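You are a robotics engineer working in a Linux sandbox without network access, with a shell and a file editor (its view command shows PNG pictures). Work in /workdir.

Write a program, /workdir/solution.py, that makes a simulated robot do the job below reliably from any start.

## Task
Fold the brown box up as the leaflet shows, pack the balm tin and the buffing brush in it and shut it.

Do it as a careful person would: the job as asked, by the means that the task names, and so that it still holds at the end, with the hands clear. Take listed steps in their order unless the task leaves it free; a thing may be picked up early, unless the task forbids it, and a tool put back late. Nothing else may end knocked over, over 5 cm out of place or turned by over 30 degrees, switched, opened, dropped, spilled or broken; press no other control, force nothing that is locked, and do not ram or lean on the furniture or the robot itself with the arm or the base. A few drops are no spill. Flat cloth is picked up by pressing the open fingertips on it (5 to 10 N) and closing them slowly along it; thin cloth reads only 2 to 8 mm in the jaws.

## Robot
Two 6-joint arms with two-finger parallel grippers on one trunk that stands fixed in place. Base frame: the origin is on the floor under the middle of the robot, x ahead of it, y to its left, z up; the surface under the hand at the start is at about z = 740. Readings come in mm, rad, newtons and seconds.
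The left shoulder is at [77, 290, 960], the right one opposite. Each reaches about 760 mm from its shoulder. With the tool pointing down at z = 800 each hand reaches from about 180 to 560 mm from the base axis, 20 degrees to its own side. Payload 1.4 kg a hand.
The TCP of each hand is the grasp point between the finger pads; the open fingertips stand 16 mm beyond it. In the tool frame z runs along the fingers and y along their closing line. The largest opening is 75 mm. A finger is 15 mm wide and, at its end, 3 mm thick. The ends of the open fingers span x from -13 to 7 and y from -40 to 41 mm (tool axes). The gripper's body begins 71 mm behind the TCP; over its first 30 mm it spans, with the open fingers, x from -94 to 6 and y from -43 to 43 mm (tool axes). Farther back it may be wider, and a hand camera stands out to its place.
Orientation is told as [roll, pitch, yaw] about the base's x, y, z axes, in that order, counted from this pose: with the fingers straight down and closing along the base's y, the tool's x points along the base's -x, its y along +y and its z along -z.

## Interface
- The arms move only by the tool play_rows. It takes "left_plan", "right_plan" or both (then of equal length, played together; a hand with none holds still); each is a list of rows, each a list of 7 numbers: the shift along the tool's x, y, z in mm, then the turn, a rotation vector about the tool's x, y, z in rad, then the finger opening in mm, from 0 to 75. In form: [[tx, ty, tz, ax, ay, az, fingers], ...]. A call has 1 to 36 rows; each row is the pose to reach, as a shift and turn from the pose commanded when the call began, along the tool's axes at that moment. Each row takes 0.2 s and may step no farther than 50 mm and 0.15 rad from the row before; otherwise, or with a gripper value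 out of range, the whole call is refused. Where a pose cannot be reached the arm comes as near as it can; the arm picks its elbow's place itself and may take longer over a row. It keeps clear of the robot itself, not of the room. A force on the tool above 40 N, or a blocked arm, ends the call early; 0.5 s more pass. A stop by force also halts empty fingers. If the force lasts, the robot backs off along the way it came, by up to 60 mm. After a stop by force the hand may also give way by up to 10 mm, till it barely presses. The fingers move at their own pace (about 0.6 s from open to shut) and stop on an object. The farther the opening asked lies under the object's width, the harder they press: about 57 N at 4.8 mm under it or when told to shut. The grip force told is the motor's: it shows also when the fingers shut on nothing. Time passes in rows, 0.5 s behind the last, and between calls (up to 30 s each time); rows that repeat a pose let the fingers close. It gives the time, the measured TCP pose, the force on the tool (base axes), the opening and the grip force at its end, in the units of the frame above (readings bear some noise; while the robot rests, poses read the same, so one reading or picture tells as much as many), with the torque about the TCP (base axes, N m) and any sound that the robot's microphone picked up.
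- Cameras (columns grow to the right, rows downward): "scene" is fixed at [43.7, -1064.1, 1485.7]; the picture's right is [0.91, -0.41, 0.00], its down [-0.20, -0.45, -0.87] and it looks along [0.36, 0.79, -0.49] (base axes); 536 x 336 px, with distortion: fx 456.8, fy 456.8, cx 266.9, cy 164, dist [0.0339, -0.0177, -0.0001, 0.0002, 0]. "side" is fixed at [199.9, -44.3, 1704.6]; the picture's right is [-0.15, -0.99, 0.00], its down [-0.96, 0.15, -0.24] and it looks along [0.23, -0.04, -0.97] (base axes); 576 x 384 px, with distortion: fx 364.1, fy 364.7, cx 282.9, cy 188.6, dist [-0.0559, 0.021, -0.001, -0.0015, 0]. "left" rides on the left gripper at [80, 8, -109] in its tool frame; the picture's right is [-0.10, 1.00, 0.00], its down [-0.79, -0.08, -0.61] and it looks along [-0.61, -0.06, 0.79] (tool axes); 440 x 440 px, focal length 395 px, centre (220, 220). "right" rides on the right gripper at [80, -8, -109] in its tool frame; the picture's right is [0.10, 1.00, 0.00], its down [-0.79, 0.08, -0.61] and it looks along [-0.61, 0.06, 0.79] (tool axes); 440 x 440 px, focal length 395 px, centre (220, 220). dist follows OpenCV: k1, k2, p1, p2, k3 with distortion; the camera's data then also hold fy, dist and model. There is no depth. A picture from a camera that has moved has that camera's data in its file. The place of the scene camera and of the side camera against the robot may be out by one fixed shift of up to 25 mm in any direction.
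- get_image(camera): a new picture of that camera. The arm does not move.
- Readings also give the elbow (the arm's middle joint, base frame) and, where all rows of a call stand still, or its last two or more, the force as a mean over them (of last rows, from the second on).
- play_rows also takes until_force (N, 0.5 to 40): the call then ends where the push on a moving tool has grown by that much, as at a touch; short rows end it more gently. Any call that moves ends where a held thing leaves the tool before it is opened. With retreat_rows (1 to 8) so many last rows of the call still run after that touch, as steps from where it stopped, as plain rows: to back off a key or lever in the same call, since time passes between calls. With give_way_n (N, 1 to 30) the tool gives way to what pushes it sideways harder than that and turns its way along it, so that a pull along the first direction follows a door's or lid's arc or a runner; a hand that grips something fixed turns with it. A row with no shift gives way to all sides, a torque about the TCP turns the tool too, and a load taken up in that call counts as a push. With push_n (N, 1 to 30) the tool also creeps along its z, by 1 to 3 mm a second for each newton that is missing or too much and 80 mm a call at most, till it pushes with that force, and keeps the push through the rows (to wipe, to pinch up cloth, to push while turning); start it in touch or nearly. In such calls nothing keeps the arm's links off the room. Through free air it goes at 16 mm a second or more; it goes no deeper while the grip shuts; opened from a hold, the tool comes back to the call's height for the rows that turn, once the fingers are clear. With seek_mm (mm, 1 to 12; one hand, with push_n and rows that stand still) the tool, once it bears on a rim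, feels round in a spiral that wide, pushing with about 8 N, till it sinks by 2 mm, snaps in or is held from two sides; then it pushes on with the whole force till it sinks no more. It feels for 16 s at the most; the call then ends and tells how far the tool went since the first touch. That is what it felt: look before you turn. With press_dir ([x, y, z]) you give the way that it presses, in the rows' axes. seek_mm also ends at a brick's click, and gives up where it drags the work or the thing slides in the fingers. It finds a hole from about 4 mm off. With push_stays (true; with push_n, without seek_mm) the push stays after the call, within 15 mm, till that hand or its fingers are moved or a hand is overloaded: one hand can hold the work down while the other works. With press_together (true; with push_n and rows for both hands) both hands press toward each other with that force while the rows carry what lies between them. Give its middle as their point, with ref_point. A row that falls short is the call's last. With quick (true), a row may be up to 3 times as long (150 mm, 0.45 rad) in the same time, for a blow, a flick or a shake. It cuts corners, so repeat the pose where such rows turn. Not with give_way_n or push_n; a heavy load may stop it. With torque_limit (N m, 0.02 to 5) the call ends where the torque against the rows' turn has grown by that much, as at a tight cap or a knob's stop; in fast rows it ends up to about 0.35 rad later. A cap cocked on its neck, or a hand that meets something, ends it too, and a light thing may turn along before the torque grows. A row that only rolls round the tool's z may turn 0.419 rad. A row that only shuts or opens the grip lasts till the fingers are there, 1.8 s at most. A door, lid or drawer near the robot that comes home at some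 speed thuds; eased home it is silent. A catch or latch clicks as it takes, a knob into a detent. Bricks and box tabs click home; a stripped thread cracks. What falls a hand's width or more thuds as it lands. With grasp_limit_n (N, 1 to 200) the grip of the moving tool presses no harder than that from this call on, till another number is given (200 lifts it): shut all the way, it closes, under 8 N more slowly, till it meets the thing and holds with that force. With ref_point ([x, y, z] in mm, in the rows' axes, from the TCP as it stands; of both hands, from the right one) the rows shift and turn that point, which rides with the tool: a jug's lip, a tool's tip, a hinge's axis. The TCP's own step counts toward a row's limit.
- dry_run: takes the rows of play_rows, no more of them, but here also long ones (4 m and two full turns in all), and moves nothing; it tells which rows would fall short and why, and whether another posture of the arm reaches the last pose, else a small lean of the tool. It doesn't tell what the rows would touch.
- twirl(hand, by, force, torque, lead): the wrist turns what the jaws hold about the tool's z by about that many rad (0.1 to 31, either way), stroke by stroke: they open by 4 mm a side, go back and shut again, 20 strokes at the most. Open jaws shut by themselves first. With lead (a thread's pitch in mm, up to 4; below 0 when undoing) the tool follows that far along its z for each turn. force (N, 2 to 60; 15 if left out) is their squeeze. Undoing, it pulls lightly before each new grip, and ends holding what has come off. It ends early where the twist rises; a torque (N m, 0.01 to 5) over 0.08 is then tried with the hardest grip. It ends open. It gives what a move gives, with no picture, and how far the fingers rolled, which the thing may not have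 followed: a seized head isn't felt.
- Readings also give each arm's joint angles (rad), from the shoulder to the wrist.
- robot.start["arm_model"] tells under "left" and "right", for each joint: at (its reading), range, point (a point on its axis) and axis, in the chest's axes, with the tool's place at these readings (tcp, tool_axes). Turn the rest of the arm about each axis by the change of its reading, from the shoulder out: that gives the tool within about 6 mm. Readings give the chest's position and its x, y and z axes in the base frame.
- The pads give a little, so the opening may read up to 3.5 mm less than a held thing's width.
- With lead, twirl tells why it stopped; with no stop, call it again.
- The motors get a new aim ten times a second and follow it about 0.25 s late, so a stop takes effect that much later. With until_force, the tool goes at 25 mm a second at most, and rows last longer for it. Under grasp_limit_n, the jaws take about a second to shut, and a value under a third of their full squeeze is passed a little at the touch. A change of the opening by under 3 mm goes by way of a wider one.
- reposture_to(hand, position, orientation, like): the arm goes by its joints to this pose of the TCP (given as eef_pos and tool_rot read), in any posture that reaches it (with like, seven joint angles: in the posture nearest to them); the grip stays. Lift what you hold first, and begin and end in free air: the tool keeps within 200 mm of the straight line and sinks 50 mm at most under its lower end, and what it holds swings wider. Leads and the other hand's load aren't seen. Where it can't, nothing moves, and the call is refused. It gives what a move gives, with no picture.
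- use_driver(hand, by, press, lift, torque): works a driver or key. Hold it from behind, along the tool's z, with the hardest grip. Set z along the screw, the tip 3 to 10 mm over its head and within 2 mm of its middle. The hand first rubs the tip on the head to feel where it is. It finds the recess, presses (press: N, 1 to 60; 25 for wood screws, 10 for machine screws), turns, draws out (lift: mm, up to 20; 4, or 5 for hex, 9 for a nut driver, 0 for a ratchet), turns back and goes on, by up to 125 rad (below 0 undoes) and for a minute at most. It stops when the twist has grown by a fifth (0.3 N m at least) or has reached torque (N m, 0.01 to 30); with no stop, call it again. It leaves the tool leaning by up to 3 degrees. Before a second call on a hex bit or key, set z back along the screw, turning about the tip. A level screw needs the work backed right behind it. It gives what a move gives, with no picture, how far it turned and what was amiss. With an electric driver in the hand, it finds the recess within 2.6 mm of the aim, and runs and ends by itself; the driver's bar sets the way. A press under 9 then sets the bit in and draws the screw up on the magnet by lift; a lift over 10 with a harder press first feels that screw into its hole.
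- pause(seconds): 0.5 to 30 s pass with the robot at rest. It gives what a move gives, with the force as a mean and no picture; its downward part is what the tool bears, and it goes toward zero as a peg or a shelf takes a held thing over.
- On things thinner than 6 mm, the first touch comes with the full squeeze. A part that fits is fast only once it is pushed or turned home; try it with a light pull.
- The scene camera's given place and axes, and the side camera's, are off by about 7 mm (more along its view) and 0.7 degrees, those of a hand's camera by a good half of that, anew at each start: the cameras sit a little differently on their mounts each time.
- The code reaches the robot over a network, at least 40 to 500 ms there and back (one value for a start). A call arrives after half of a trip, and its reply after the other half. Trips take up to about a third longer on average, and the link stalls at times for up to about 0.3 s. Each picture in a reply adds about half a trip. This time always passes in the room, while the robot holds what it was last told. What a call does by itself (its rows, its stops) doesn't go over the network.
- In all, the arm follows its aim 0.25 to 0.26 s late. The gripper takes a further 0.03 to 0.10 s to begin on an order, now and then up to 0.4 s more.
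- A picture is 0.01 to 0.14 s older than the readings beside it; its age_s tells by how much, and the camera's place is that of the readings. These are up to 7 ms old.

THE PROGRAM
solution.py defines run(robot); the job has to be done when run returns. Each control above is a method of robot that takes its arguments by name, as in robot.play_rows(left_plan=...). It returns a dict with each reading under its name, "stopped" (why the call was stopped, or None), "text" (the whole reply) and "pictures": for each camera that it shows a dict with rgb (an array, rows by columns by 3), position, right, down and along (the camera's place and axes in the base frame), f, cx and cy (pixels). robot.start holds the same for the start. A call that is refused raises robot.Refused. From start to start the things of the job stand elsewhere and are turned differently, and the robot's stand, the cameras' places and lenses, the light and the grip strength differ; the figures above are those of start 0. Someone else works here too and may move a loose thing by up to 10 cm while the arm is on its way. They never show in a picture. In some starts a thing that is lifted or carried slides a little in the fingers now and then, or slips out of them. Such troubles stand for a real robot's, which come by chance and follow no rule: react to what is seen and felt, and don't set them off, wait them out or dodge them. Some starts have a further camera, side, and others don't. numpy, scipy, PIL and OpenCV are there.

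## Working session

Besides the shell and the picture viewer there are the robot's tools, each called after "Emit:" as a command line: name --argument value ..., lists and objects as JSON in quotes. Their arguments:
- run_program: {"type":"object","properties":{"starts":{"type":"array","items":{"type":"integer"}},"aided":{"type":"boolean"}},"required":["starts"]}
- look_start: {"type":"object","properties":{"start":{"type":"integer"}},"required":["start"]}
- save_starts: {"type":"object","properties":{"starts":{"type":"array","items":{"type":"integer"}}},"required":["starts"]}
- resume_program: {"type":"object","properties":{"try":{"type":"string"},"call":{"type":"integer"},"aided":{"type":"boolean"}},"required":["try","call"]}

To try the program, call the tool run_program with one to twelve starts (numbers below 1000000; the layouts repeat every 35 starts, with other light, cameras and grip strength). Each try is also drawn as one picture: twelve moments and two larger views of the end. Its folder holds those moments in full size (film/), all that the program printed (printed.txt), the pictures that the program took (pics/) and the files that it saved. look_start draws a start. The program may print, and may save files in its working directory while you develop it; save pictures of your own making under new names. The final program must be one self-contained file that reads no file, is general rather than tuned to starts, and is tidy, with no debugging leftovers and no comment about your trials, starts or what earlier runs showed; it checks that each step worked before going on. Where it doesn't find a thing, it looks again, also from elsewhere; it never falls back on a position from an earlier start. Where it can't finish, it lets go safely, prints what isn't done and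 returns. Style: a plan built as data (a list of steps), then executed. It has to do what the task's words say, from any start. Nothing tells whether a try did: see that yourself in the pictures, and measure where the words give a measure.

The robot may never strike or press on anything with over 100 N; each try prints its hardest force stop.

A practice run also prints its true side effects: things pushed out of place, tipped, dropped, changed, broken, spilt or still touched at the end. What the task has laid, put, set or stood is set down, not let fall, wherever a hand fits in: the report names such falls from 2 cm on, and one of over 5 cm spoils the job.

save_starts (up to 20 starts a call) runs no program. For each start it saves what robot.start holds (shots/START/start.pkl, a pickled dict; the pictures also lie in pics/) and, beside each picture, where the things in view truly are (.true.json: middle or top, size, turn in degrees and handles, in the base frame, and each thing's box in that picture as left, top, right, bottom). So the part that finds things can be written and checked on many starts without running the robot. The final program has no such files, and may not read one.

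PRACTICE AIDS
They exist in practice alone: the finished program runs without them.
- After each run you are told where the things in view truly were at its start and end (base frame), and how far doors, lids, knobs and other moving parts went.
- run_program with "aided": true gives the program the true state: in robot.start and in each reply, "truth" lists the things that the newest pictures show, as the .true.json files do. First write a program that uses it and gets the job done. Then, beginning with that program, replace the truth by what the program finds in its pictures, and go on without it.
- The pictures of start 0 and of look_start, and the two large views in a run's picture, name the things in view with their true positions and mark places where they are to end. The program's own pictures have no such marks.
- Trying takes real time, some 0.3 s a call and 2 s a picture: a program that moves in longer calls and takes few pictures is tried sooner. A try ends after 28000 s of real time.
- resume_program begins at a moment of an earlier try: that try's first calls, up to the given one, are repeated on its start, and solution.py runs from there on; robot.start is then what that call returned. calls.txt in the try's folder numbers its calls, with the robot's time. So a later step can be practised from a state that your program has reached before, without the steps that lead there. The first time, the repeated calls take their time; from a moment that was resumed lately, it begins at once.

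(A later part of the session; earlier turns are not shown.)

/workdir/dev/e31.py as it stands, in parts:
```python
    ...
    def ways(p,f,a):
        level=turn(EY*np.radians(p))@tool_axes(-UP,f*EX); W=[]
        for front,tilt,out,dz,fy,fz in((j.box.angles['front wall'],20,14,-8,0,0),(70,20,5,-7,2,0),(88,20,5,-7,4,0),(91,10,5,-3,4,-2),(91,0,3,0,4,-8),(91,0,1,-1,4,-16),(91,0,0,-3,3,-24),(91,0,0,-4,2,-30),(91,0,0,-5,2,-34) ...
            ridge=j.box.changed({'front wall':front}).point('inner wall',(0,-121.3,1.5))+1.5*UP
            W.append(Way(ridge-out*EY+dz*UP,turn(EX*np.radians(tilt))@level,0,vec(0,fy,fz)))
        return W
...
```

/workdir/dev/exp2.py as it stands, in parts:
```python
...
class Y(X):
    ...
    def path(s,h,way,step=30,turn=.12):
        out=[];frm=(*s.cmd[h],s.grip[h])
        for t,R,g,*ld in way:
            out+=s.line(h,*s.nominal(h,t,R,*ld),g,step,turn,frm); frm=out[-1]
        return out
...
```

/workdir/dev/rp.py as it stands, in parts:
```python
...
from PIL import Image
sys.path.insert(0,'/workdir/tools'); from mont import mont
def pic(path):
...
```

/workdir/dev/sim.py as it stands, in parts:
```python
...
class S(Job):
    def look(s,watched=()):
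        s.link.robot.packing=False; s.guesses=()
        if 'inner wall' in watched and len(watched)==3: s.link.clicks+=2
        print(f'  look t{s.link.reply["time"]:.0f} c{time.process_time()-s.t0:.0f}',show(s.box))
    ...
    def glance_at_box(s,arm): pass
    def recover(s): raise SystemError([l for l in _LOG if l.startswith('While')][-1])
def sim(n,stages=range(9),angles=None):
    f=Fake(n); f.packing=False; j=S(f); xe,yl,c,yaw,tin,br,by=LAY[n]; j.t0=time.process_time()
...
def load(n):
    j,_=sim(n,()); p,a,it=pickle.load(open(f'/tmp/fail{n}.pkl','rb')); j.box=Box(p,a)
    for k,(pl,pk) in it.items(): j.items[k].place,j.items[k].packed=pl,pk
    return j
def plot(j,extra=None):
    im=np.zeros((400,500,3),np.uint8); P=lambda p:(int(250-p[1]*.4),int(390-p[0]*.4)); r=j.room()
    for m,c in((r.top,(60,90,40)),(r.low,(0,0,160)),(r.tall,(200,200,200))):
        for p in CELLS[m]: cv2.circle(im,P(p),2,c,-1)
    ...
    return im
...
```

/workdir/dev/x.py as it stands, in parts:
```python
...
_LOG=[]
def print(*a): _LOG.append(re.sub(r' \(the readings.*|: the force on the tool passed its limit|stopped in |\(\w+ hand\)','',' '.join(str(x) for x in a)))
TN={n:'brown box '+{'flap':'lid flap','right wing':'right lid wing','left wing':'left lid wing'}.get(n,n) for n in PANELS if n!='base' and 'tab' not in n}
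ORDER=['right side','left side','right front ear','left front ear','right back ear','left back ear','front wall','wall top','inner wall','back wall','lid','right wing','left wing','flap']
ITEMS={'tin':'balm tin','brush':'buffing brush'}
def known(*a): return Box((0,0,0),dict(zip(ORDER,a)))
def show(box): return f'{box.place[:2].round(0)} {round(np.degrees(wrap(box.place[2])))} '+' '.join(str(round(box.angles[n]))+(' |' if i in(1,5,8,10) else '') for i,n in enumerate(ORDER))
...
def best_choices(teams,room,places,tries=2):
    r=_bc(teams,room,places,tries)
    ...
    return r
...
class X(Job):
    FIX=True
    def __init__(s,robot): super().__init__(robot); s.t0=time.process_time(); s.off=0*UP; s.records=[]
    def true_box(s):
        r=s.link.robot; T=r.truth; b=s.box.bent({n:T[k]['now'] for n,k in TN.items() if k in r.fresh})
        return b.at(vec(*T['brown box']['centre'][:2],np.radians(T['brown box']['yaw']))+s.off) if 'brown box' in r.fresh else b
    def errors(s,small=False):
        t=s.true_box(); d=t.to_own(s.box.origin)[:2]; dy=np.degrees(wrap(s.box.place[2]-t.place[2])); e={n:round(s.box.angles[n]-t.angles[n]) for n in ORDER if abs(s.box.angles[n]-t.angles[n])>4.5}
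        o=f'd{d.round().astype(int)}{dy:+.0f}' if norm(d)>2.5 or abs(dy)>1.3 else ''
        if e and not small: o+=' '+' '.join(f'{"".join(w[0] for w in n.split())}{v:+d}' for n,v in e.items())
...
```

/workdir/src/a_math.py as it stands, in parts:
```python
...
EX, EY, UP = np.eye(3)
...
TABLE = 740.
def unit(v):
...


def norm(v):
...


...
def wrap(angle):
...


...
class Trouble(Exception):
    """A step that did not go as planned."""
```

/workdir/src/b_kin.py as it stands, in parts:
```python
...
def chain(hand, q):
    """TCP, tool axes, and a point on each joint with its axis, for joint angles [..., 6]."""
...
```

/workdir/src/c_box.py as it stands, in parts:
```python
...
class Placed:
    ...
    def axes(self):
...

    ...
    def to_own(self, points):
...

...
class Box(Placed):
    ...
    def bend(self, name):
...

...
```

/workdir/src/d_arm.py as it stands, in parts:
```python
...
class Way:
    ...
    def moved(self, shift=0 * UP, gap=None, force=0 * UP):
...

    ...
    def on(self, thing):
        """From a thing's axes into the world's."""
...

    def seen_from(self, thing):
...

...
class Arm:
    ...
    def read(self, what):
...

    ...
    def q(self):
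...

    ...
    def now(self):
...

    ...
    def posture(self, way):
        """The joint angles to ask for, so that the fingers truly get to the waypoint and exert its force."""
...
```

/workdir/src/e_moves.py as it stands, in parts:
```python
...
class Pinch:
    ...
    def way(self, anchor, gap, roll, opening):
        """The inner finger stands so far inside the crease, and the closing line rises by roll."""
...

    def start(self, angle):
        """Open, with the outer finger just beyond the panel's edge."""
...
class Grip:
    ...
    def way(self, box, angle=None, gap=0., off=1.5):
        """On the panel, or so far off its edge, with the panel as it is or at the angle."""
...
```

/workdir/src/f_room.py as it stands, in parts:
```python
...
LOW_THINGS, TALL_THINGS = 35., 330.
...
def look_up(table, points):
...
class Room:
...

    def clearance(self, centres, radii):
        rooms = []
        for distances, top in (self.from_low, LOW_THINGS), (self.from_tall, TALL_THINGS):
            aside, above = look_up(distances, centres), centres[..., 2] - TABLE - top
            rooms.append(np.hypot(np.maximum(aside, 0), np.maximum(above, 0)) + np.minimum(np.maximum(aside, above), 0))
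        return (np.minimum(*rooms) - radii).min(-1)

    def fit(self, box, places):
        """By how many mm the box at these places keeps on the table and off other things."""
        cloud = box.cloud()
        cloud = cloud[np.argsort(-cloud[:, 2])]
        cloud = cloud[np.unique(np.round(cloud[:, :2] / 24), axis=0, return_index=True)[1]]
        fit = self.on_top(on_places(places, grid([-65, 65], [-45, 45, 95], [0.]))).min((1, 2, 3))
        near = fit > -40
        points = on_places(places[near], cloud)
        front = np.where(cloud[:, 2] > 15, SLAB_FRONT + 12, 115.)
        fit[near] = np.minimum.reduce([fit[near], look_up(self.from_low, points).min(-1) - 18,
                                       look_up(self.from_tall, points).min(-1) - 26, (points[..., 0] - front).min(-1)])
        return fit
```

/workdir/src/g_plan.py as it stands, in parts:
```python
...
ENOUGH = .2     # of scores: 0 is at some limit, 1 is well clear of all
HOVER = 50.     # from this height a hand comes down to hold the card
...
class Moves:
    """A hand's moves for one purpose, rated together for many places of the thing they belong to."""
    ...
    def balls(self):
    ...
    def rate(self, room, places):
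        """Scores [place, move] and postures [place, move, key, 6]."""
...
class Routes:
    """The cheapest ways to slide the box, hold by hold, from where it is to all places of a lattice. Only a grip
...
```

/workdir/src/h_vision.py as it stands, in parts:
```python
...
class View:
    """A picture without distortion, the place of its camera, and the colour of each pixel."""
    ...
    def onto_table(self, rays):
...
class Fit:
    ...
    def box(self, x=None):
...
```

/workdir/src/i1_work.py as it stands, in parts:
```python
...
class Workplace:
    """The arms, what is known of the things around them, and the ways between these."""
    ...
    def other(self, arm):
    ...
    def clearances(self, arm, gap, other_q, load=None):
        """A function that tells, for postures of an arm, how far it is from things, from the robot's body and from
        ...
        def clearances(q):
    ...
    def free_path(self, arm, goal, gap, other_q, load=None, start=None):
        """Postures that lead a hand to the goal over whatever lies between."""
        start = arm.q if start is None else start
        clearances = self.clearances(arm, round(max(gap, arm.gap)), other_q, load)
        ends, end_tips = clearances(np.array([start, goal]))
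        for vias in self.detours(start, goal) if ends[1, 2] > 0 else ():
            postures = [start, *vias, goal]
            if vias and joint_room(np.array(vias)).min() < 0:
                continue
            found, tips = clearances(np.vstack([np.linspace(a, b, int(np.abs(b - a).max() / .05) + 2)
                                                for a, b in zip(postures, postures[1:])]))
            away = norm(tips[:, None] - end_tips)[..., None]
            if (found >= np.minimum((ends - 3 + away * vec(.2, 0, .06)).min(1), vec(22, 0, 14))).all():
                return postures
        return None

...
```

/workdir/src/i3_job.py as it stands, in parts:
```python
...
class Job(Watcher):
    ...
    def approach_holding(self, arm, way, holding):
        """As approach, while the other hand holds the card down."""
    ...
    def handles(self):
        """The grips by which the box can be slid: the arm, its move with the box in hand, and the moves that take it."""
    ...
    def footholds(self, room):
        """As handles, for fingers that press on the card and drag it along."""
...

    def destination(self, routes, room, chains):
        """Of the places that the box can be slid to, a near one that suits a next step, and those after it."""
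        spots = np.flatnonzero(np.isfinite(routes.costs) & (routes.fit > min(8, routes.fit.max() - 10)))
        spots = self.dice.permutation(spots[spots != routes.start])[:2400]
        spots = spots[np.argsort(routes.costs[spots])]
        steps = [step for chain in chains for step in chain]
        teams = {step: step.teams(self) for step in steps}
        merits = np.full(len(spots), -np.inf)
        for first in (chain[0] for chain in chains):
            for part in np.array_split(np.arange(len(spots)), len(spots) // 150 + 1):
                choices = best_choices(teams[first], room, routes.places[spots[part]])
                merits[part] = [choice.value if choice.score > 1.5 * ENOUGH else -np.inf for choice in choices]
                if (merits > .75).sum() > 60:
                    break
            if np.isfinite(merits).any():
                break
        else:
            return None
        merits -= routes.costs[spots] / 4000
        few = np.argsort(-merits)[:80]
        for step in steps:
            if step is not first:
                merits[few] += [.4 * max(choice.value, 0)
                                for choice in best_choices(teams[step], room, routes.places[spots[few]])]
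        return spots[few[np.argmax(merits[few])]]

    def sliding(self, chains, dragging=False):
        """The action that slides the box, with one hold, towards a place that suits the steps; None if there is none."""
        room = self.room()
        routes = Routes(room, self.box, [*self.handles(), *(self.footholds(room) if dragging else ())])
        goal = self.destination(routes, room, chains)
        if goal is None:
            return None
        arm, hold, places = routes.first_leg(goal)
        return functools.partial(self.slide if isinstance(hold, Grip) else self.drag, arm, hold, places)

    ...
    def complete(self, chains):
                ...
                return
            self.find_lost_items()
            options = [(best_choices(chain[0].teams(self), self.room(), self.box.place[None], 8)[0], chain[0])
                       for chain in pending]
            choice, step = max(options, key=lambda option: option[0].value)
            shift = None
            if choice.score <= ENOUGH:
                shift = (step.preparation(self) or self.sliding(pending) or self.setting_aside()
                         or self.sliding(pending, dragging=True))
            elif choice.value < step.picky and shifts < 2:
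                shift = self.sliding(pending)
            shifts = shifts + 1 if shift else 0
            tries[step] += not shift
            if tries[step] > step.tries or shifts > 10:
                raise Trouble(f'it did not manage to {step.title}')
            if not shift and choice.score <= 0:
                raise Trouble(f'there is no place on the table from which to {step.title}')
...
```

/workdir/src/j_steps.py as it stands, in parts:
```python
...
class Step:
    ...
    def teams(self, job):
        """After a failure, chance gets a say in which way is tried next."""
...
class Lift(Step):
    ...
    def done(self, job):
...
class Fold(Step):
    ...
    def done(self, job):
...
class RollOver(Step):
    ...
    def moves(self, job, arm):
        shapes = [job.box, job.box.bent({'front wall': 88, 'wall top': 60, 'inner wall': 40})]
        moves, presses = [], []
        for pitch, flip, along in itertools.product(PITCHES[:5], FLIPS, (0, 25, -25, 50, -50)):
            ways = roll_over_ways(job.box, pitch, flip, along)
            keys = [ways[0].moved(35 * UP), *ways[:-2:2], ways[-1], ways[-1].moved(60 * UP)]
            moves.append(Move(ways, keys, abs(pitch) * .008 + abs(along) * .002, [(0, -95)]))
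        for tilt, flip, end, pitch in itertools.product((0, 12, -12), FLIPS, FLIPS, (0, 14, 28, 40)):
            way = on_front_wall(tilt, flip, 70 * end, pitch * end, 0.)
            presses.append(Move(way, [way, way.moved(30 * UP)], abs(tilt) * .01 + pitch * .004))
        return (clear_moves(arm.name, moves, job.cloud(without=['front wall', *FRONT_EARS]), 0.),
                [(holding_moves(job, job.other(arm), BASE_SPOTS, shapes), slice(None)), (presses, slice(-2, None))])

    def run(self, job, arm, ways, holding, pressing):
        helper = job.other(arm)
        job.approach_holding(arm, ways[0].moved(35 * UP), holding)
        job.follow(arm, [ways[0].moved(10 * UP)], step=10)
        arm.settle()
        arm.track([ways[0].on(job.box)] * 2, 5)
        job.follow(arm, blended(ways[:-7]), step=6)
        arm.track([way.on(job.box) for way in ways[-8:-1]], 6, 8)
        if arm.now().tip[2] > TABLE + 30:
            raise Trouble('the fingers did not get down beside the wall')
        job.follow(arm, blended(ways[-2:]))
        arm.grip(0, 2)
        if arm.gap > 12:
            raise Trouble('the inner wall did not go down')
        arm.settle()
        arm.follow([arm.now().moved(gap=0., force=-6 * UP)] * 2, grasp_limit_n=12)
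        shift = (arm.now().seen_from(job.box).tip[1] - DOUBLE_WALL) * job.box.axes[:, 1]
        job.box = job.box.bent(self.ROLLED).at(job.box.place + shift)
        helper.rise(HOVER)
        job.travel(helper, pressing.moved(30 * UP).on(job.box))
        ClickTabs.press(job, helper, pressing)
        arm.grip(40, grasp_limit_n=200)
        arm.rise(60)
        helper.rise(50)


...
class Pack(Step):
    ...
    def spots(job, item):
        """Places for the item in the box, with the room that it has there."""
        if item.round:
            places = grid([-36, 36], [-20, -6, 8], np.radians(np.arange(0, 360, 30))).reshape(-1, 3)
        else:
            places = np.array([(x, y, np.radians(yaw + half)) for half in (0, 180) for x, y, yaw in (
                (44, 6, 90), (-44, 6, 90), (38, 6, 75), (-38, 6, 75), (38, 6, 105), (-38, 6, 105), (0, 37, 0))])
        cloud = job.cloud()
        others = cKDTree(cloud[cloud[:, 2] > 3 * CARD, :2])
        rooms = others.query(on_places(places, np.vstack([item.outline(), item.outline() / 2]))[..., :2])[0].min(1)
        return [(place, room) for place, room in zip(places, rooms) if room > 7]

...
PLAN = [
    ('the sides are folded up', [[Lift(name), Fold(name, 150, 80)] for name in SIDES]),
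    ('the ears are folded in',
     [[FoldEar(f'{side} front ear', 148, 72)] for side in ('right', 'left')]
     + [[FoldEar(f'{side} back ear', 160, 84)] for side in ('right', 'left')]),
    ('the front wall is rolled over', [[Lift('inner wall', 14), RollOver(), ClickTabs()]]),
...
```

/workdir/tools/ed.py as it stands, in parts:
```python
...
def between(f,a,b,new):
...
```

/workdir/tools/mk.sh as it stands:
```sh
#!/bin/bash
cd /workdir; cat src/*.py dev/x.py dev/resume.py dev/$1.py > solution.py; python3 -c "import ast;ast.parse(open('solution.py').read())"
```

```bash
cd /workdir; export OMP_NUM_THREADS=1 OPENBLAS_NUM_THREADS=1; cat > /tmp/t2.py <<'EOF'
import sys; sys.argv=['x']; exec(open('/workdir/dev/sim.py').read().split("if __name__")[0]); print=builtins.print
ims=[]
for n in (18,29,15):
    j=load(n); ims.append(plot(j)); print(n,show(j.box),{k:(i.place.round(1),i.packed) for k,i in j.items.items()})
    room=j.room(); H=list(j.handles()); F=list(j.footholds(room)); print(' fit',room.fit(j.box,j.box.place[None]),'handles',[(a.name,m.how.name,m.how.slope,Moves(a,[m]).rate(room,j.box.place[None])[0].max().round(2),Moves(a,t).rate(room,j.box.place[None])[0].max().round(2)) for a,m,t in H if Moves(a,t).rate(room,j.box.place[None])[0].max()>-.3],'foot',len(F))
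    r=Routes(room,j.box,H+F); ok=np.isfinite(r.costs); print(' reach',ok.sum(),'of',len(ok),'yaws',np.unique(np.degrees(wrap(r.places[ok,2])).round()))
    ims[-1]=plot(j,r.places[ok])
cv2.imwrite('/tmp/p.png',np.hstack(ims))
EOF
python3 /tmp/t2.py
```

```text
18 [ 383. -266.] 152 22 22 | 0 0 0 0 | 0 0 0 | 0 0 | 0 0 0 {'brush': (array([ 470., -510.,    1.]), False), 'tin': (array([ 560. , -540. ,    5.8]), False)}
 fit [1.55] handles [('left', 'right side', 35, np.float64(-0.14), np.float64(-0.14)), ('left', 'right side', 35, np.float64(0.82), np.float64(0.29)), ('right', 'right side', 35, np.float64(1.0), np.float64(-0.2)), ('right', 'right side', 35, np.float64(1.0), np.float64(0.38))] foot 12
 reach 139 of 281 yaws [-178. -168. -158.  142.  152.  162.  172.]
29 [ 417. -240.] -7 22 0 | 0 0 0 0 | 0 0 0 | 0 0 | 0 0 0 {'brush': (array([605. ,  86. ,  -1.3]), False), 'tin': (array([ 410., -540.,    0.]), False)}
 fit [1.83] handles [] foot 12
 reach 37 of 1460 yaws [-7.]
15 [ 442. -219.] -174 86 86 | 88 88 96 96 | 89 85 95 | 41 0 | 93 93 67 {'brush': (array([ 440., -510.,    0.]), False), 'tin': (array([ 477.2, -209.4,    5.9]), True)}
 fit [27.69] handles [('left', 'right side', 0, np.float64(1.0), np.float64(1.0)), ('right', 'right side', 0, np.float64(1.0), np.float64(1.0)), ('right', 'right side', 0, np.float64(1.0), np.float64(1.0)), ('right', 'right side', 0, np.float64(0.71), np.float64(0.71)), ('right', 'right side', 0, np.float64(1.0), np.float64(1.0)), ('right', 'left side', 0, np.float64(0.32), np.float64(0.32)), ('right', 'left side', 0, np.float64(0.5), np.float64(0.5)), ('right', 'left side', 0, np.float64(0.18), np.float64(0.18)), ('right', 'left side', 0, np.float64(0.5), np.float64(0.5))] foot 6
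 reach 2996 of 3193 yaws [-174. -164. -154. -144. -134. -124. -114. -104.  -94.  -84.  -74.  -64.  -54.  -44.  -34.  -24.  -14.   -4.    6.   16.   26.   36.   46.   56.   66.   76.   86.   96.  106.  116.  126.  136.  146.
  156.  166.  176.]
```

View /tmp/p.png

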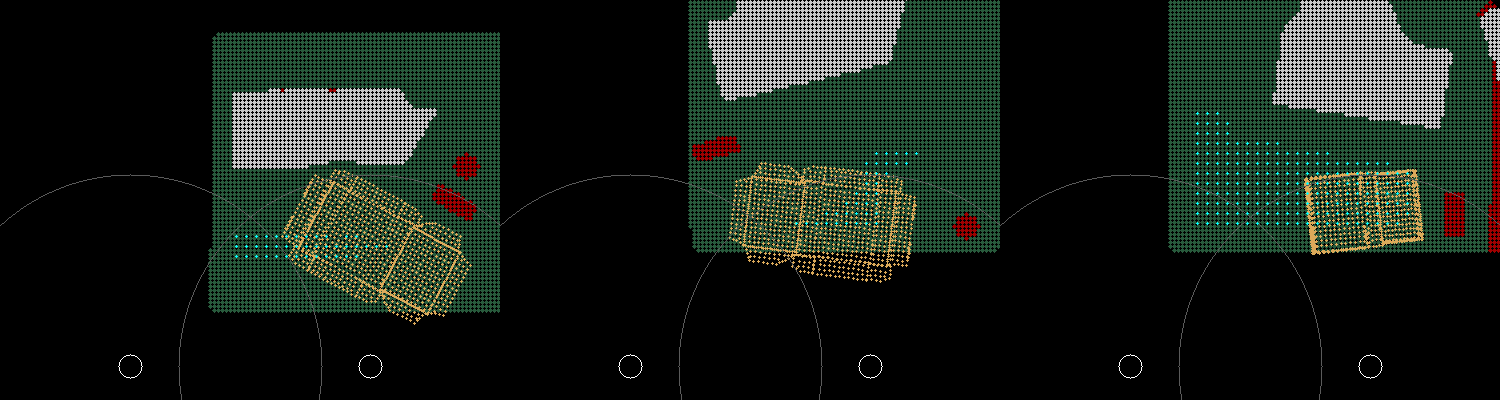

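```bash
cd /workdir; python3 - <<'EOF'
import json,glob
for n in (18,29,0,15):
    f=glob.glob(f'shots/{n}/pics/*scene*.true.json')[0]; T=json.load(open(f)); T=T if isinstance(T,list) else T.get('things',T)
    print(n,[(t['name'],t.get('centre'),t.get('size'),t.get('yaw'),t.get('tilt')) for t in T if 'brown box ' not in t['name']])
EOF
python3 - <<'EOF'
import cv2,glob,numpy as np
ims=[cv2.imread(glob.glob(f'/workdir/shots/{n}/pics/*scene.png')[0]) for n in (18,29)]
ims=[cv2.resize(i,(int(i.shape[1]*480/i.shape[0]),480)) for i in ims]; cv2.imwrite('/tmp/p.png',np.hstack(ims))
EOF
```

```text
18 [('brown box', [383.0, -266.0, 741.0], [183.0, 143.0, 3.0], 152.0, 0), ('balm tin', [263.0, -5.0, 752.0], [53.0, 53.0, 25.0], 168.0, 0), ('buffing brush', [382.0, 25.0, 754.0], [104.0, 36.0, 29.0], -62.0, 0)]
29 [('brown box', [488.0, -268.0, 741.0], [183.0, 143.0, 3.0], -7.0, 0), ('balm tin', [440.0, 83.0, 752.0], [53.0, 53.0, 25.0], 6.0, 0), ('buffing brush', [605.0, 86.0, 754.0], [104.0, 36.0, 29.0], -75.0, 0)]
0 [('brown box', [440.0, -101.0, 741.0], [183.0, 143.0, 3.0], -148.0, 0), ('balm tin', [366.0, 123.0, 752.0], [53.0, 53.0, 25.0], 37.0, 0), ('buffing brush', [637.0, 54.0, 754.0], [104.0, 36.0, 29.0], 19.0, 0)]
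15 [('brown box', [518.0, -192.0, 741.0], [183.0, 143.0, 3.0], -4.0, 0), ('balm tin', [422.0, 124.0, 752.0], [53.0, 53.0, 25.0], -159.0, 0), ('buffing brush', [716.0, 70.0, 754.0], [104.0, 36.0, 29.0], -27.0, 0)]
```

View /tmp/p.png

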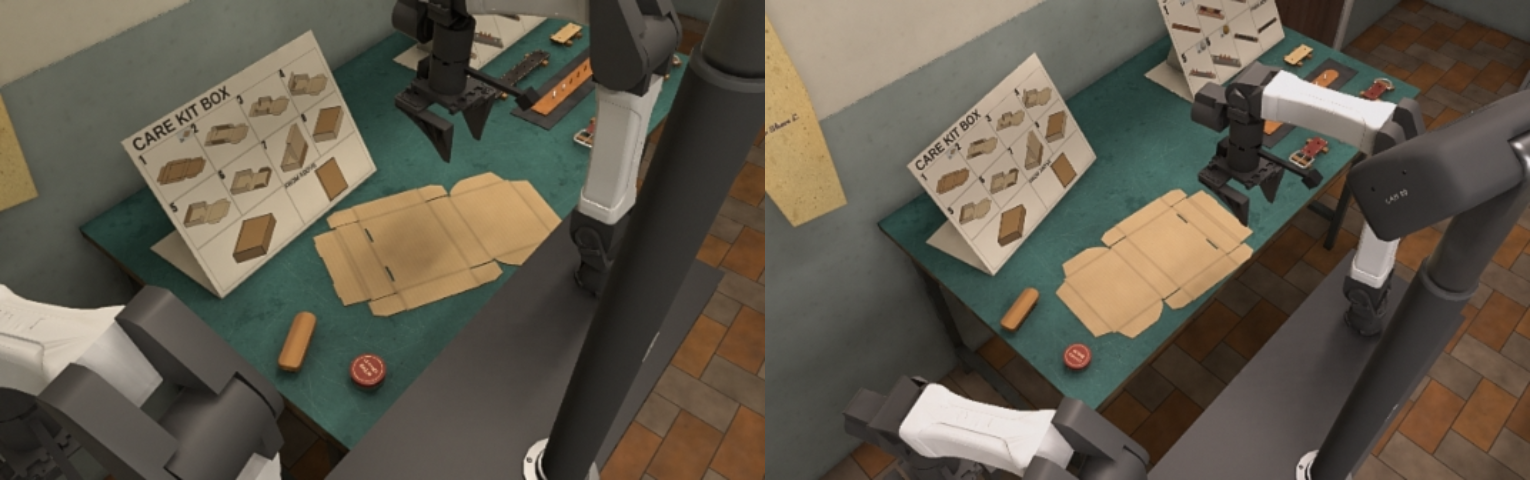

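```bash
cd /workdir; export OMP_NUM_THREADS=1 OPENBLAS_NUM_THREADS=1; cat > /tmp/t2.py <<'EOF'
import sys; sys.argv=['x']; exec(open('/workdir/dev/sim.py').read().split("if __name__")[0]); print=builtins.print
for n in (18,29):
    j=load(n); room=j.room(); H=list(j.handles()); F=list(j.footholds(room)); r=Routes(room,j.box,H+F); ok=np.isfinite(r.costs)
    for step in [c for ch in PLAN[0][1] for c in ch if not c.done(j)]:
        if isinstance(step,Fold) and j.box.bend(step.name)<17: continue
        T=step.teams(j)
        for label,P,fit in (('reach',r.places[ok],r.fit[ok]),('all',r.places,r.fit)):
            C=best_choices(T,room,P); s=np.array([c.score for c in C]); k=np.argsort(-s)[:3]
            print(n,step.title,label,[(P[i,:2].round().tolist(),round(np.degrees(wrap(P[i,2]))),round(float(fit[i])),round(float(s[i]),2)) for i in k])
# lean of the leaflet
for n,px in ((18,[(222,296),(376,177),(122,143),(312,31)]),(29,[(993-765,275),(1096-765,157),(907-765,165),(1032-765,54)])):
    st=pickle.load(open(f'shots/{n}/start.pkl','rb')); v=View('scene',st['pictures']['scene']); sc=v.seen.shape[0]/480
    rays=np.c_[(np.array(px)*sc-v.centre)/v.focal,np.ones(4)]@v.axes.T; a,b=v.onto_table(rays[:2]); d=unit(b-a)
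    for foot,ray in ((a,rays[2]),(b,rays[3])):
        t=(foot-v.position)@d/(ray@d); top=v.position+t*ray; w=top-foot; print(n,foot.round(),w.round(),np.degrees(np.arctan2(norm(w[:2]),w[2])).round())
EOF
python3 /tmp/t2.py
```

```text
18 fold the right side reach [([333.0, -266.0], 172, 8, -1.0), ([333.0, -241.0], 172, 8, -1.0), ([333.0, -216.0], 172, 8, -1.0)]
18 fold the right side all [([358.0, -216.0], 42, 0, 0.58), ([358.0, -116.0], 42, 0, 0.51), ([358.0, -191.0], 42, 0, 0.49)]
18 fold the left side reach [([333.0, -266.0], 172, 8, -1.0), ([333.0, -241.0], 172, 8, -1.0), ([333.0, -216.0], 172, 8, -1.0)]
18 fold the left side all [([333.0, -341.0], -8, 1, -1.0), ([333.0, -316.0], -8, 8, -1.0), ([333.0, -316.0], 2, 12, -1.0)]
29 fold the right side reach [([417.0, -315.0], -7, 2, -1.0), ([417.0, -290.0], -7, 2, -1.0), ([417.0, -265.0], -7, 2, -1.0)]
29 fold the right side all [([492.0, -190.0], 113, 34, 1.0), ([467.0, -115.0], 123, 7, 1.0), ([492.0, -315.0], 83, 45, 1.0)]
29 lift the left side off the table reach [([517.0, -290.0], -7, 22, 0.24), ([492.0, -265.0], -7, 0, 0.2), ([492.0, -290.0], -7, 24, 0.17)]
29 lift the left side off the table all [([542.0, -240.0], 83, 34, 1.0), ([467.0, -140.0], 93, 24, 1.0), ([467.0, -140.0], 103, 15, 1.0)]
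18 [533.  17. 740.] [171.  -1. 236.] 36.0
18 [ 530. -379.  740.] [150.  -1. 264.] 30.0
29 [725.  60. 740.] [146.  34. 264.] 30.0
29 [ 822. -356.  740.] [154.  36. 256.] 32.0
```

```bash
cd /workdir; export OMP_NUM_THREADS=1 OPENBLAS_NUM_THREADS=1; cat > /tmp/e3.py <<'EOF'
import sys; sys.path.insert(0,'/workdir/tools'); from ed import *
between('src/f_room.py','    def clearance(','    def fit(','''    def clearance(self, centres, radii):
        """Of balls. The tall things are leaflets, which lean back by 30 degrees and about face the robot."""
        height, rooms = centres[..., 2] - TABLE, []
        from_leaflets = .87 * look_up(self.from_tall, centres - .57 * height[..., None] * EX) - .12 * height
        for aside, above in (look_up(self.from_low, centres), height - LOW_THINGS), (from_leaflets, height - TALL_THINGS):
            rooms.append(np.hypot(np.maximum(aside, 0), np.maximum(above, 0)) + np.minimum(np.maximum(aside, above), 0))
        return (np.minimum(*rooms) - radii).min(-1)

''')
sub('src/j_steps.py',"(44, 6, 90), (-44, 6, 90), (38, 6, 75), (-38, 6, 75), (38, 6, 105), (-38, 6, 105), (0, 37, 0))","(44, 5, 90), (-44, 5, 90), (38, 5, 75), (-38, 5, 75), (38, 5, 105), (-38, 5, 105), (0, 36, 0))")
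sub('src/j_steps.py',"if room > 7]","if room > 4.5]")
sub('src/i3_job.py',"    def destination(self, routes, room, chains):","    def destination(self, routes, room, chains, least):")
sub('src/i3_job.py',"choice.score > 1.5 * ENOUGH else","choice.score > least else")
sub('src/i3_job.py',"def sliding(self, chains, dragging=False):","def sliding(self, chains, dragging=False, least=1.5 * ENOUGH):")
sub('src/i3_job.py',"self.destination(routes, room, chains)","self.destination(routes, room, chains, least)")
sub('src/i3_job.py',"or self.sliding(pending, dragging=True))","or self.sliding(pending, True) or self.sliding(pending, True, max(choice.score, 0) + .1))")
EOF
python3 /tmp/e3.py; cat > /tmp/t2.py <<'EOF'
import sys; sys.argv=['x']; exec(open('/workdir/dev/sim.py').read().split("if __name__")[0]); print=builtins.print
old=Workplace.free_path
def fp(s,arm,goal,gap,other_q,load=None,start=None):
    r=old(s,arm,goal,gap,other_q,load,start)
    if r is None and s.box.bend('inner wall')>150:
        cl=s.clearances(arm,round(max(gap,arm.gap)),other_q); print('start',arm.q.round(2),'goal',goal.round(2),'other',other_q.round(2),cl(np.array([arm.q,goal]))[0].round(), show(s.box))
        print(' line',cl(np.linspace(arm.q,goal,14))[0].round().T)
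        print(' tips',arm.now().seen_from(s.box).tip.round(),s.box.to_own(chain(arm.name,goal)[0]).round(),s.other(arm).now().seen_from(s.box).tip.round())
    return r
Workplace.free_path=fp
for n in (25,33): j,ok=sim(n,range(3)); print(n,ok)
EOF
(python3 /tmp/t2.py > /tmp/o1 2>&1 &  python3 dev/sim.py 18 29 >/tmp/o2 2>&1; wait); cat /tmp/o1 /tmp/o2
```

```text
lift right side R 0.9/0.7
  look t30 c0 [ 528. -194.] 143 22 0 | 0 0 0 0 | 0 0 0 | 0 0 | 0 0 0
lift left side R 0.9/0.7
  look t49 c1 [ 528. -194.] 143 22 22 | 0 0 0 0 | 0 0 0 | 0 0 | 0 0 0
slide right right side35 to [ 428. -219.] 113 goal [ 428. -219.] 113 cost 639 of 1429
  look t66 c7 [ 428. -219.] 113 49 22 | 0 0 0 0 | 0 0 0 | 0 0 | 0 0 0
fold right side R 1.0/0.9
  look t91 c8 [ 428. -219.] 113 90 22 | -13 0 -13 0 | 0 0 0 | 0 0 | 0 0 0
fold left side R 1.0/0.9
  look t119 c9 [ 428. -219.] 113 90 90 | -13 -13 -13 -13 | 0 0 0 | 0 0 | 0 0 0
slide right left side to [ 403. -219.] 3 goal [ 403. -219.] 3 cost 806 of 1523
  look t136 c20 [ 403. -219.] 3 90 86 | -13 -13 -13 -13 | 0 0 0 | 0 0 | 0 0 0
fold right front ear R 1.0/1.0
  look t178 c24 [ 403. -219.] 3 90 86 | 88 -13 -13 -13 | 0 0 0 | 0 0 | 0 0 0
fold left front ear R 1.0/1.0
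  look t224 c27 [ 403. -219.] 3 90 86 | 88 88 -13 -13 | 0 0 0 | 0 0 | 0 0 0
fold left back ear R 1.0/1.0
  look t272 c29 [ 403. -219.] 3 90 86 | 88 88 -13 96 | 0 0 0 | 0 0 | 0 0 0
slide right left side to [ 428. -319.] 13 goal [ 428. -319.] 13 cost 618 of 1541
  look t291 c34 [ 428. -319.] 13 90 86 | 88 88 -13 96 | 0 0 0 | 0 0 | 0 0 0
fold right back ear R 1.0/1.0
  look t337 c35 [ 428. -319.] 13 90 86 | 88 88 96 96 | 0 0 0 | 0 0 | 0 0 0
lift inner wall R 1.0/1.0
  look t364 c35 [ 428. -319.] 13 90 86 | 88 88 96 96 | 0 11 11 | 0 0 | 0 0 0
slide right right side to [ 428. -119.] -147 goal [ 428. -119.] -147 cost 999 of 1537
  look t384 c42 [ 428. -119.] -147 86 86 | 88 88 96 96 | 0 11 11 | 0 0 | 0 0 0
roll front wall over L 1.0/1.0
start [ 0.21  0.7   1.64  0.65  1.21 -0.34] goal [ 0.88  0.08  2.7  -0.31  1.76 -1.33] other [ 0.82  1.09  1.07  1.01  1.54 -1.75] [[ 26. 179.  -0.]
 [ 29.  27.  19.]] [ 425. -114.] -147 86 86 | 88 88 96 96 | 89 85 95 | 0 0 | 0 0 0
 line [[ 26.  28.  33.  35.  36.  37.  39.  33.  29.  24.  20.  20.  23.  29.]
 [179. 177. 174. 172. 169. 167. 162. 148. 129. 108.  86.  66.  46.  27.]
 [ -0. -15. -22. -29. -26. -33. -32. -47. -40. -21.  -8.   4.   8.  19.]]
 tips [11. 55. 44.] [ 80. -69.  90.] [-45. -68.   1.]
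While about to roll the front wall over: there is no free way for the right hand.
Traceback (most recent call last):
  File "<string>", line 2283, in complete
  File "<string>", line 2294, in perform
  File "<string>", line 2693, in run
  File "<string>", line 2480, in run
  File "<string>", line 1711, in travel
  File "<string>", line 1721, in go
Trouble: there is no free way for the right hand

During handling of the above exception, another exception occurred:

Traceback (most recent call last):
  File "/tmp/t2.py", line 11, in <module>
    for n in (25,33): j,ok=sim(n,range(3)); print(n,ok)
                           ~~~^^^^^^^^^^^^
  File "<string>", line 39, in sim
  File "<string>", line 2288, in complete
  File "<string>", line 30, in recover
IndexError: list index out of range
18 ok slides 10 asides 1 [335. -12.] 172 86 calls 373 cpu 77
29 ok slides 12 asides 1 [449.  58.] -177 8 calls 378 cpu 101
```

```bash
cd /workdir; export OMP_NUM_THREADS=1 OPENBLAS_NUM_THREADS=1; cat > /tmp/e3.py <<'EOF'
import sys; sys.path.insert(0,'/workdir/tools'); from ed import *
sub('src/j_steps.py',"BASE_SPOTS, shapes), slice(None)), (presses, slice(-2, None))])","BASE_SPOTS, shapes), slice(-1)), (presses, slice(-2, None))])")
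sub('src/j_steps.py','''        helper = job.other(arm)
        job.approach_holding(arm, ways[0].moved(35 * UP), holding)
''','''        helper = job.other(arm)
        start, goal = (helper.posture(way.on(job.box)) for way in (holding.moved(HOVER * UP), pressing.moved(30 * UP)))
        if not job.free_path(helper, goal, 0., arm.posture(ways[-1].on(job.box)), start=start):
            raise Trouble('the hands would be in each other\\'s way')
        job.approach_holding(arm, ways[0].moved(35 * UP), holding)
''')
sub('src/i1_work.py',"self.clearances(arm, round(max(gap, arm.gap)), other_q, load)","self.clearances(arm, round(gap if planned else max(gap, arm.gap)), other_q, load)")
sub('src/i1_work.py',"        start = arm.q if start is None else start\n","        planned, start = start is not None, arm.q if start is None else start\n")
sub('dev/sim.py',"    def recover(s): raise SystemError([l for l in _LOG if l.startswith('While')][-1])","    def recover(s):\n        if 'each other' not in _LOG[-1]: raise SystemError(_LOG[-1])")
sub('dev/sim.py',"if 'inner wall' in watched and len(watched)==3: s.link.clicks+=2","if 'inner wall' in watched and s.box.bend('inner wall')>150: s.link.clicks+=2")
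EOF
python3 /tmp/e3.py; (python3 dev/sim.py 25 15 > /tmp/o1 2>&1 &  python3 dev/sim.py 33 4 >/tmp/o2 2>&1; wait); cat /tmp/o1 /tmp/o2; grep -h "While\|roll\|set the" /tmp/sim25.txt /tmp/sim33.txt /tmp/sim15.txt
```

```text
25 ok slides 9 asides 0 [ 401. -121.] -7 8 calls 343 cpu 80
15 ok slides 10 asides 1 [442.  81.] -174 8 calls 366 cpu 71
33 ok slides 9 asides 0 [362.  40.] 179 86 calls 348 cpu 67
4 ok slides 8 asides 0 [ 425. -190.] 15 8 calls 336 cpu 66
roll front wall over R 0.7/0.3
roll front wall over L 0.6/0.1
roll front wall over R 1.0/0.5
set the brush left [716.  70.] to [470. -30.]
```

```bash
cd /workdir; sed -i 's/    FIX=True/    FIX=False/' dev/x.py; tools/mk.sh f1; export OMP_NUM_THREADS=1 OPENBLAS_NUM_THREADS=1; (nohup python3 dev/sim.py 1 2 3 5 6 7 8 9 10 11 12 13 14 16 17 19 20 21 22 23 24 26 27 28 30 31 32 34 > /tmp/simall 2>&1 &)
```

```text
(no output)
```

Emit:
run_program --starts '[100,102,74,85,53,64,60,68,38,40,42,43]' --aided true

```text
start 100: the program ran to its end; ended at 1727 s after 774 calls; force stops 2, the hardest at 40 N; side effects: none; picture: runs/087_start100/film.png
truly, at the start (base frame, mm): brown box middle [374.0, -250.0, 741.0], turned 10.0 degrees; balm tin middle [374.0, 144.0, 752.0], turned 77.0 degrees; brown box inside top [374.0, -248.0, 743.0], turned 10.0 degrees; buffing brush middle [567.0, 47.0, 754.0], turned -37.0 degrees; brown box left side middle [263.0, -270.0, 741.0], turned to 0.0 degrees (shut 90.0, open 0.0); brown box back wall middle [357.0, -158.0, 741.0], turned to -0.0 degrees (shut 90.0, open 0.0); brown box left back ear middle [246.0, -179.0, 741.0], turned to 0.0 degrees (shut 90.0, open 0.0); brown box front wall middle [391.0, -341.0, 741.0], turned to -0.0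 degrees (shut 90.0, open 0.0); brown box left front ear middle [280.0, -364.0, 741.0], turned to -0.0 degrees (shut 90.0, open 0.0); brown box wall top middle [395.0, -366.0, 741.0], turned to -0.0 degrees (shut 90.0, open 0.0); brown box lid middle [341.0, -71.0, 741.0], turned to 0.0 degrees (shut 90.0, open 0.0); brown box right side middle [485.0, -229.0, 741.0], turned to 0.0 degrees (shut 90.0, open 0.0); brown box left lid wing middle [239.0, -87.0, 741.0], turned to 0.0 degrees (shut 90.0, open 0.0); brown box right back ear middle [468.0, -138.0, 741.0], turned to 0.0 degrees (shut 90.0, open 0.0); brown box inner wall middle [400.0, -390.0, 741.0], turned to 0.0 degrees (shut 90.0, open 0.0); brown box right front ear middle [502.0, -323.0, 741.0], turned to -0.0 degrees (shut 90.0, open 0.0)
truly, at the end (base frame, mm): brown box middle [371.0, 19.0, 741.0], turned 175.0 degrees; balm tin middle [405.0, 37.0, 755.0], turned -46.0 degrees; brown box inside top [371.0, 17.0, 743.0], turned 175.0 degrees; buffing brush middle [326.0, 15.0, 757.0], turned -95.0 degrees; buckle tab middle [280.0, -666.0, 755.0], turned -90.0 degrees; strap rest middle [280.0, -668.0, 746.0], turned -90.0 degrees
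truly, parts that move: brown box left side turns from 90 (shut) to 0 (open) degrees: 0 at the start, 0 to 148.8 on the way, 89.7 at the end; brown box back wall turns from 90 (shut) to 0 (open) degrees: -0 at the start, -0.9 to 90.7 on the way, 87.3 at the end; brown box left back ear turns from 90 (shut) to 0 (open) degrees: 0 at the start, -30.6 to 157.4 on the way, 89.3 at the end; brown box front wall turns from 90 (shut) to 0 (open) degrees: -0 at the start, -0.2 to 90.8 on the way, 89.3 at the end; brown box left front ear turns from 90 (shut) to 0 (open) degrees: -0 at the start, -30 to 146.8 on the way, 89.5 at the end; brown box wall top turns from 90 (shut) to 0 (open) degrees: -0 at the start, -0 to 98.5 on the way, 87 at the end; brown box lid turns from 90 (shut) to 0 (open) degrees: 0 at the start, -1.7 to 95.7 on the way, 95.6 at the end; brown box right side turns from 90 (shut) to 0 (open) degrees: 0 at the start, 0 to 148 on the way, 89.7 at the end

start 102: the program ran to its end; ended at 22 s after 10 calls; force stops 0; side effects: none; picture: runs/087_start102/film.png
truly, at the start (base frame, mm): brown box middle [326.0, -186.0, 741.0], turned -161.0 degrees; balm tin middle [402.0, 74.0, 752.0], turned 168.0 degrees; brown box inside top [327.0, -188.0, 743.0], turned -161.0 degrees; buffing brush middle [574.0, -15.0, 754.0], turned 177.0 degrees; brown box right back ear middle [249.0, -310.0, 741.0], turned to 0.0 degrees (shut 90.0, open 0.0); brown box back wall middle [356.0, -274.0, 741.0], turned to -0.0 degrees (shut 90.0, open 0.0); brown box right side middle [219.0, -222.0, 741.0], turned to 0.0 degrees (shut 90.0, open 0.0); brown box right lid wing middle [287.0, -393.0, 741.0], turned to 0.0 degrees (shut 90.0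, open 0.0); brown box lid middle [384.0, -358.0, 741.0], turned to -0.0 degrees (shut 90.0, open 0.0); brown box left back ear middle [463.0, -238.0, 741.0], turned to 0.0 degrees (shut 90.0, open 0.0); brown box right front ear middle [189.0, -132.0, 741.0], turned to -0.0 degrees (shut 90.0, open 0.0); brown box front wall middle [296.0, -98.0, 741.0], turned to -0.0 degrees (shut 90.0, open 0.0); brown box left side middle [433.0, -150.0, 741.0], turned to 0.0 degrees (shut 90.0, open 0.0); brown box wall top middle [288.0, -74.0, 741.0], turned to -0.0 degrees (shut 90.0, open 0.0); brown box left lid wing middle [483.0, -327.0, 741.0], turned to 0.0 degrees (shut 90.0, open 0.0); brown box lid flap middle [411.0, -437.0, 741.0], turned to 0.0 degrees (shut 90.0, open 0.0)
truly, at the end (base frame, mm): brown box middle [326.0, -186.0, 741.0], turned -161.0 degrees; balm tin middle [402.0, 74.0, 752.0], turned 168.0 degrees; brown box inside top [327.0, -188.0, 743.0], turned -161.0 degrees; buffing brush middle [574.0, -15.0, 754.0], turned 177.0 degrees; brown box right front ear middle [189.0, -132.0, 741.0], turned to -0.0 degrees (shut 90.0, open 0.0); brown box right side middle [219.0, -222.0, 741.0], turned to 0.0 degrees (shut 90.0, open 0.0); brown box front wall middle [296.0, -98.0, 741.0], turned to -0.0 degrees (shut 90.0, open 0.0); brown box wall top middle [288.0, -74.0, 741.0], turned to -0.0 degrees (shut 90.0, open 0.0); brown box right back ear middle [249.0, -310.0, 741.0], turned to 0.0 degrees (shut 90.0, open 0.0); brown box inner wall middle [281.0, -51.0, 741.0], turned to 0.0 degrees (shut 90.0, open 0.0); brown box back wall middle [356.0, -274.0, 741.0], turned to -0.0 degrees (shut 90.0, open 0.0); brown box right lid wing middle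 [287.0, -393.0, 741.0], turned to 0.0 degrees (shut 90.0, open 0.0); brown box left front ear middle [403.0, -59.0, 741.0], turned to -0.0 degrees (shut 90.0, open 0.0); brown box left side middle [433.0, -150.0, 741.0], turned to 0.0 degrees (shut 90.0, open 0.0); brown box lid middle [384.0, -358.0, 741.0], turned to -0.0 degrees (shut 90.0, open 0.0); brown box left back ear middle [463.0, -238.0, 741.0], turned to 0.0 degrees (shut 90.0, open 0.0)
truly, parts that move: brown box right back ear turns from 90 (shut) to 0 (open) degrees: 0 at the start, 0 to 0 on the way, 0 at the end; brown box back wall turns from 90 (shut) to 0 (open) degrees: -0 at the start, -0 to -0 on the way, -0 at the end; brown box right side turns from 90 (shut) to 0 (open) degrees: 0 at the start, 0 to 0 on the way, 0 at the end; brown box right lid wing turns from 90 (shut) to 0 (open) degrees: 0 at the start, 0 to 0 on the way, 0 at the end; brown box lid turns from 90 (shut) to 0 (open) degrees: -0 at the start, -0 to -0 on the way, -0 at the end; brown box left back ear turns from 90 (shut) to 0 (open) degrees: 0 at the start, 0 to 0 on the way, 0 at the end; brown box right front ear turns from 90 (shut) to 0 (open) degrees: -0 at the start, -0 to -0 on the way, -0 at the end; brown box front wall turns from 90 (shut) to 0 (open) degrees: -0 at the start, -0 to -0 on the way, -0 at the end
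ERR

start 74: the program ran to its end; ended at 12 s after 6 calls; force stops 0; side effects: none; picture: runs/087_start74/film.png
truly, at the start (base frame, mm): brown box middle [402.0, -195.0, 741.0], turned 145.0 degrees; balm tin middle [452.0, 48.0, 752.0], turned -75.0 degrees; brown box inside top [401.0, -197.0, 743.0], turned 145.0 degrees; buffing brush middle [592.0, -42.0, 754.0], turned 151.0 degrees; brown box back wall middle [348.0, -272.0, 741.0], turned to -0.0 degrees (shut 90.0, open 0.0); brown box left back ear middle [441.0, -336.0, 741.0], turned to 0.0 degrees (shut 90.0, open 0.0); brown box lid middle [298.0, -344.0, 741.0], turned to -0.0 degrees (shut 90.0, open 0.0); brown box left side middle [494.0, -260.0, 741.0], turned to 0.0 degrees (shut 90.0, open 0.0); brown box right back ear middle [256.0, -206.0, 741.0], turned to 0.0 degrees (shut 90.0, open 0.0); brown box left lid wing middle [381.0, -405.0, 741.0], turned to 0.0 degrees (shut 90.0, open 0.0); brown box right side middle [309.0, -130.0, 741.0], turned to 0.0 degrees (shut 90.0, open 0.0); brown box front wall middle [455.0, -119.0, 741.0], turned to -0.0 degrees (shut 90.0, open 0.0); brown box right lid wing middle [212.0, -287.0, 741.0], turned to 0.0 degrees (shut 90.0, open 0.0); brown box wall top middle [470.0, -99.0, 741.0], turned to -0.0 degrees (shut 90.0, open 0.0); brown box left front ear middle [549.0, -182.0, 741.0], turned to -0.0 degrees (shut 90.0, open 0.0); brown box lid flap middle [250.0, -412.0, 741.0], turned to 0.0 degrees (shut 90.0, open 0.0)
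truly, at the end (base frame, mm): brown box middle [402.0, -195.0, 741.0], turned 145.0 degrees; balm tin middle [452.0, 48.0, 752.0], turned -75.0 degrees; brown box inside top [401.0, -197.0, 743.0], turned 145.0 degrees; buffing brush middle [592.0, -42.0, 754.0], turned 151.0 degrees; brown box right lid wing middle [212.0, -287.0, 741.0], turned to 0.0 degrees (shut 90.0, open 0.0); brown box right back ear middle [256.0, -206.0, 741.0], turned to 0.0 degrees (shut 90.0, open 0.0); brown box lid middle [298.0, -344.0, 741.0], turned to -0.0 degrees (shut 90.0, open 0.0); brown box back wall middle [348.0, -272.0, 741.0], turned to -0.0 degrees (shut 90.0, open 0.0); brown box right side middle [309.0, -130.0, 741.0], turned to 0.0 degrees (shut 90.0, open 0.0); brown box lid flap middle [250.0, -412.0, 741.0], turned to 0.0 degrees (shut 90.0, open 0.0); brown box left lid wing middle [381.0, -405.0, 741.0], turned to 0.0 degrees (shut 90.0, open 0.0); brown box left back ear middle [441.0, -336.0, 741.0], turned to 0.0 degrees (shut 90.0, open 0.0); brown box right front ear middle [364.0, -52.0, 741.0], turned to -0.0 degrees (shut 90.0, open 0.0); brown box front wall middle [455.0, -119.0, 741.0], turned to -0.0 degrees (shut 90.0, open 0.0); brown box left side middle [494.0, -260.0, 741.0], turned to 0.0 degrees (shut 90.0, open 0.0); brown box wall top middle [470.0, -99.0, 741.0], turned to -0.0 degrees (shut 90.0, open 0.0)
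truly, parts that move: brown box back wall turns from 90 (shut) to 0 (open) degrees: -0 at the start, -0 to -0 on the way, -0 at the end; brown box left back ear turns from 90 (shut) to 0 (open) degrees: 0 at the start, 0 to 0 on the way, 0 at the end; brown box lid turns from 90 (shut) to 0 (open) degrees: -0 at the start, -0 to -0 on the way, -0 at the end; brown box left side turns from 90 (shut) to 0 (open) degrees: 0 at the start, 0 to 0 on the way, 0 at the end; brown box right back ear turns from 90 (shut) to 0 (open) degrees: 0 at the start, 0 to 0 on the way, 0 at the end; brown box left lid wing turns from 90 (shut) to 0 (open) degrees: 0 at the start, 0 to 0 on the way, 0 at the end; brown box right side turns from 90 (shut) to 0 (open) degrees: 0 at the start, 0 to 0 on the way, 0 at the end; brown box front wall turns from 90 (shut) to 0 (open) degrees: -0 at the start, -0 to -0 on the way, -0 at the end
ERR

start 85: the program ran to its end; ended at 1551 s after 624 calls; force stops 0; side effects: none; picture: runs/087_start85/film.png
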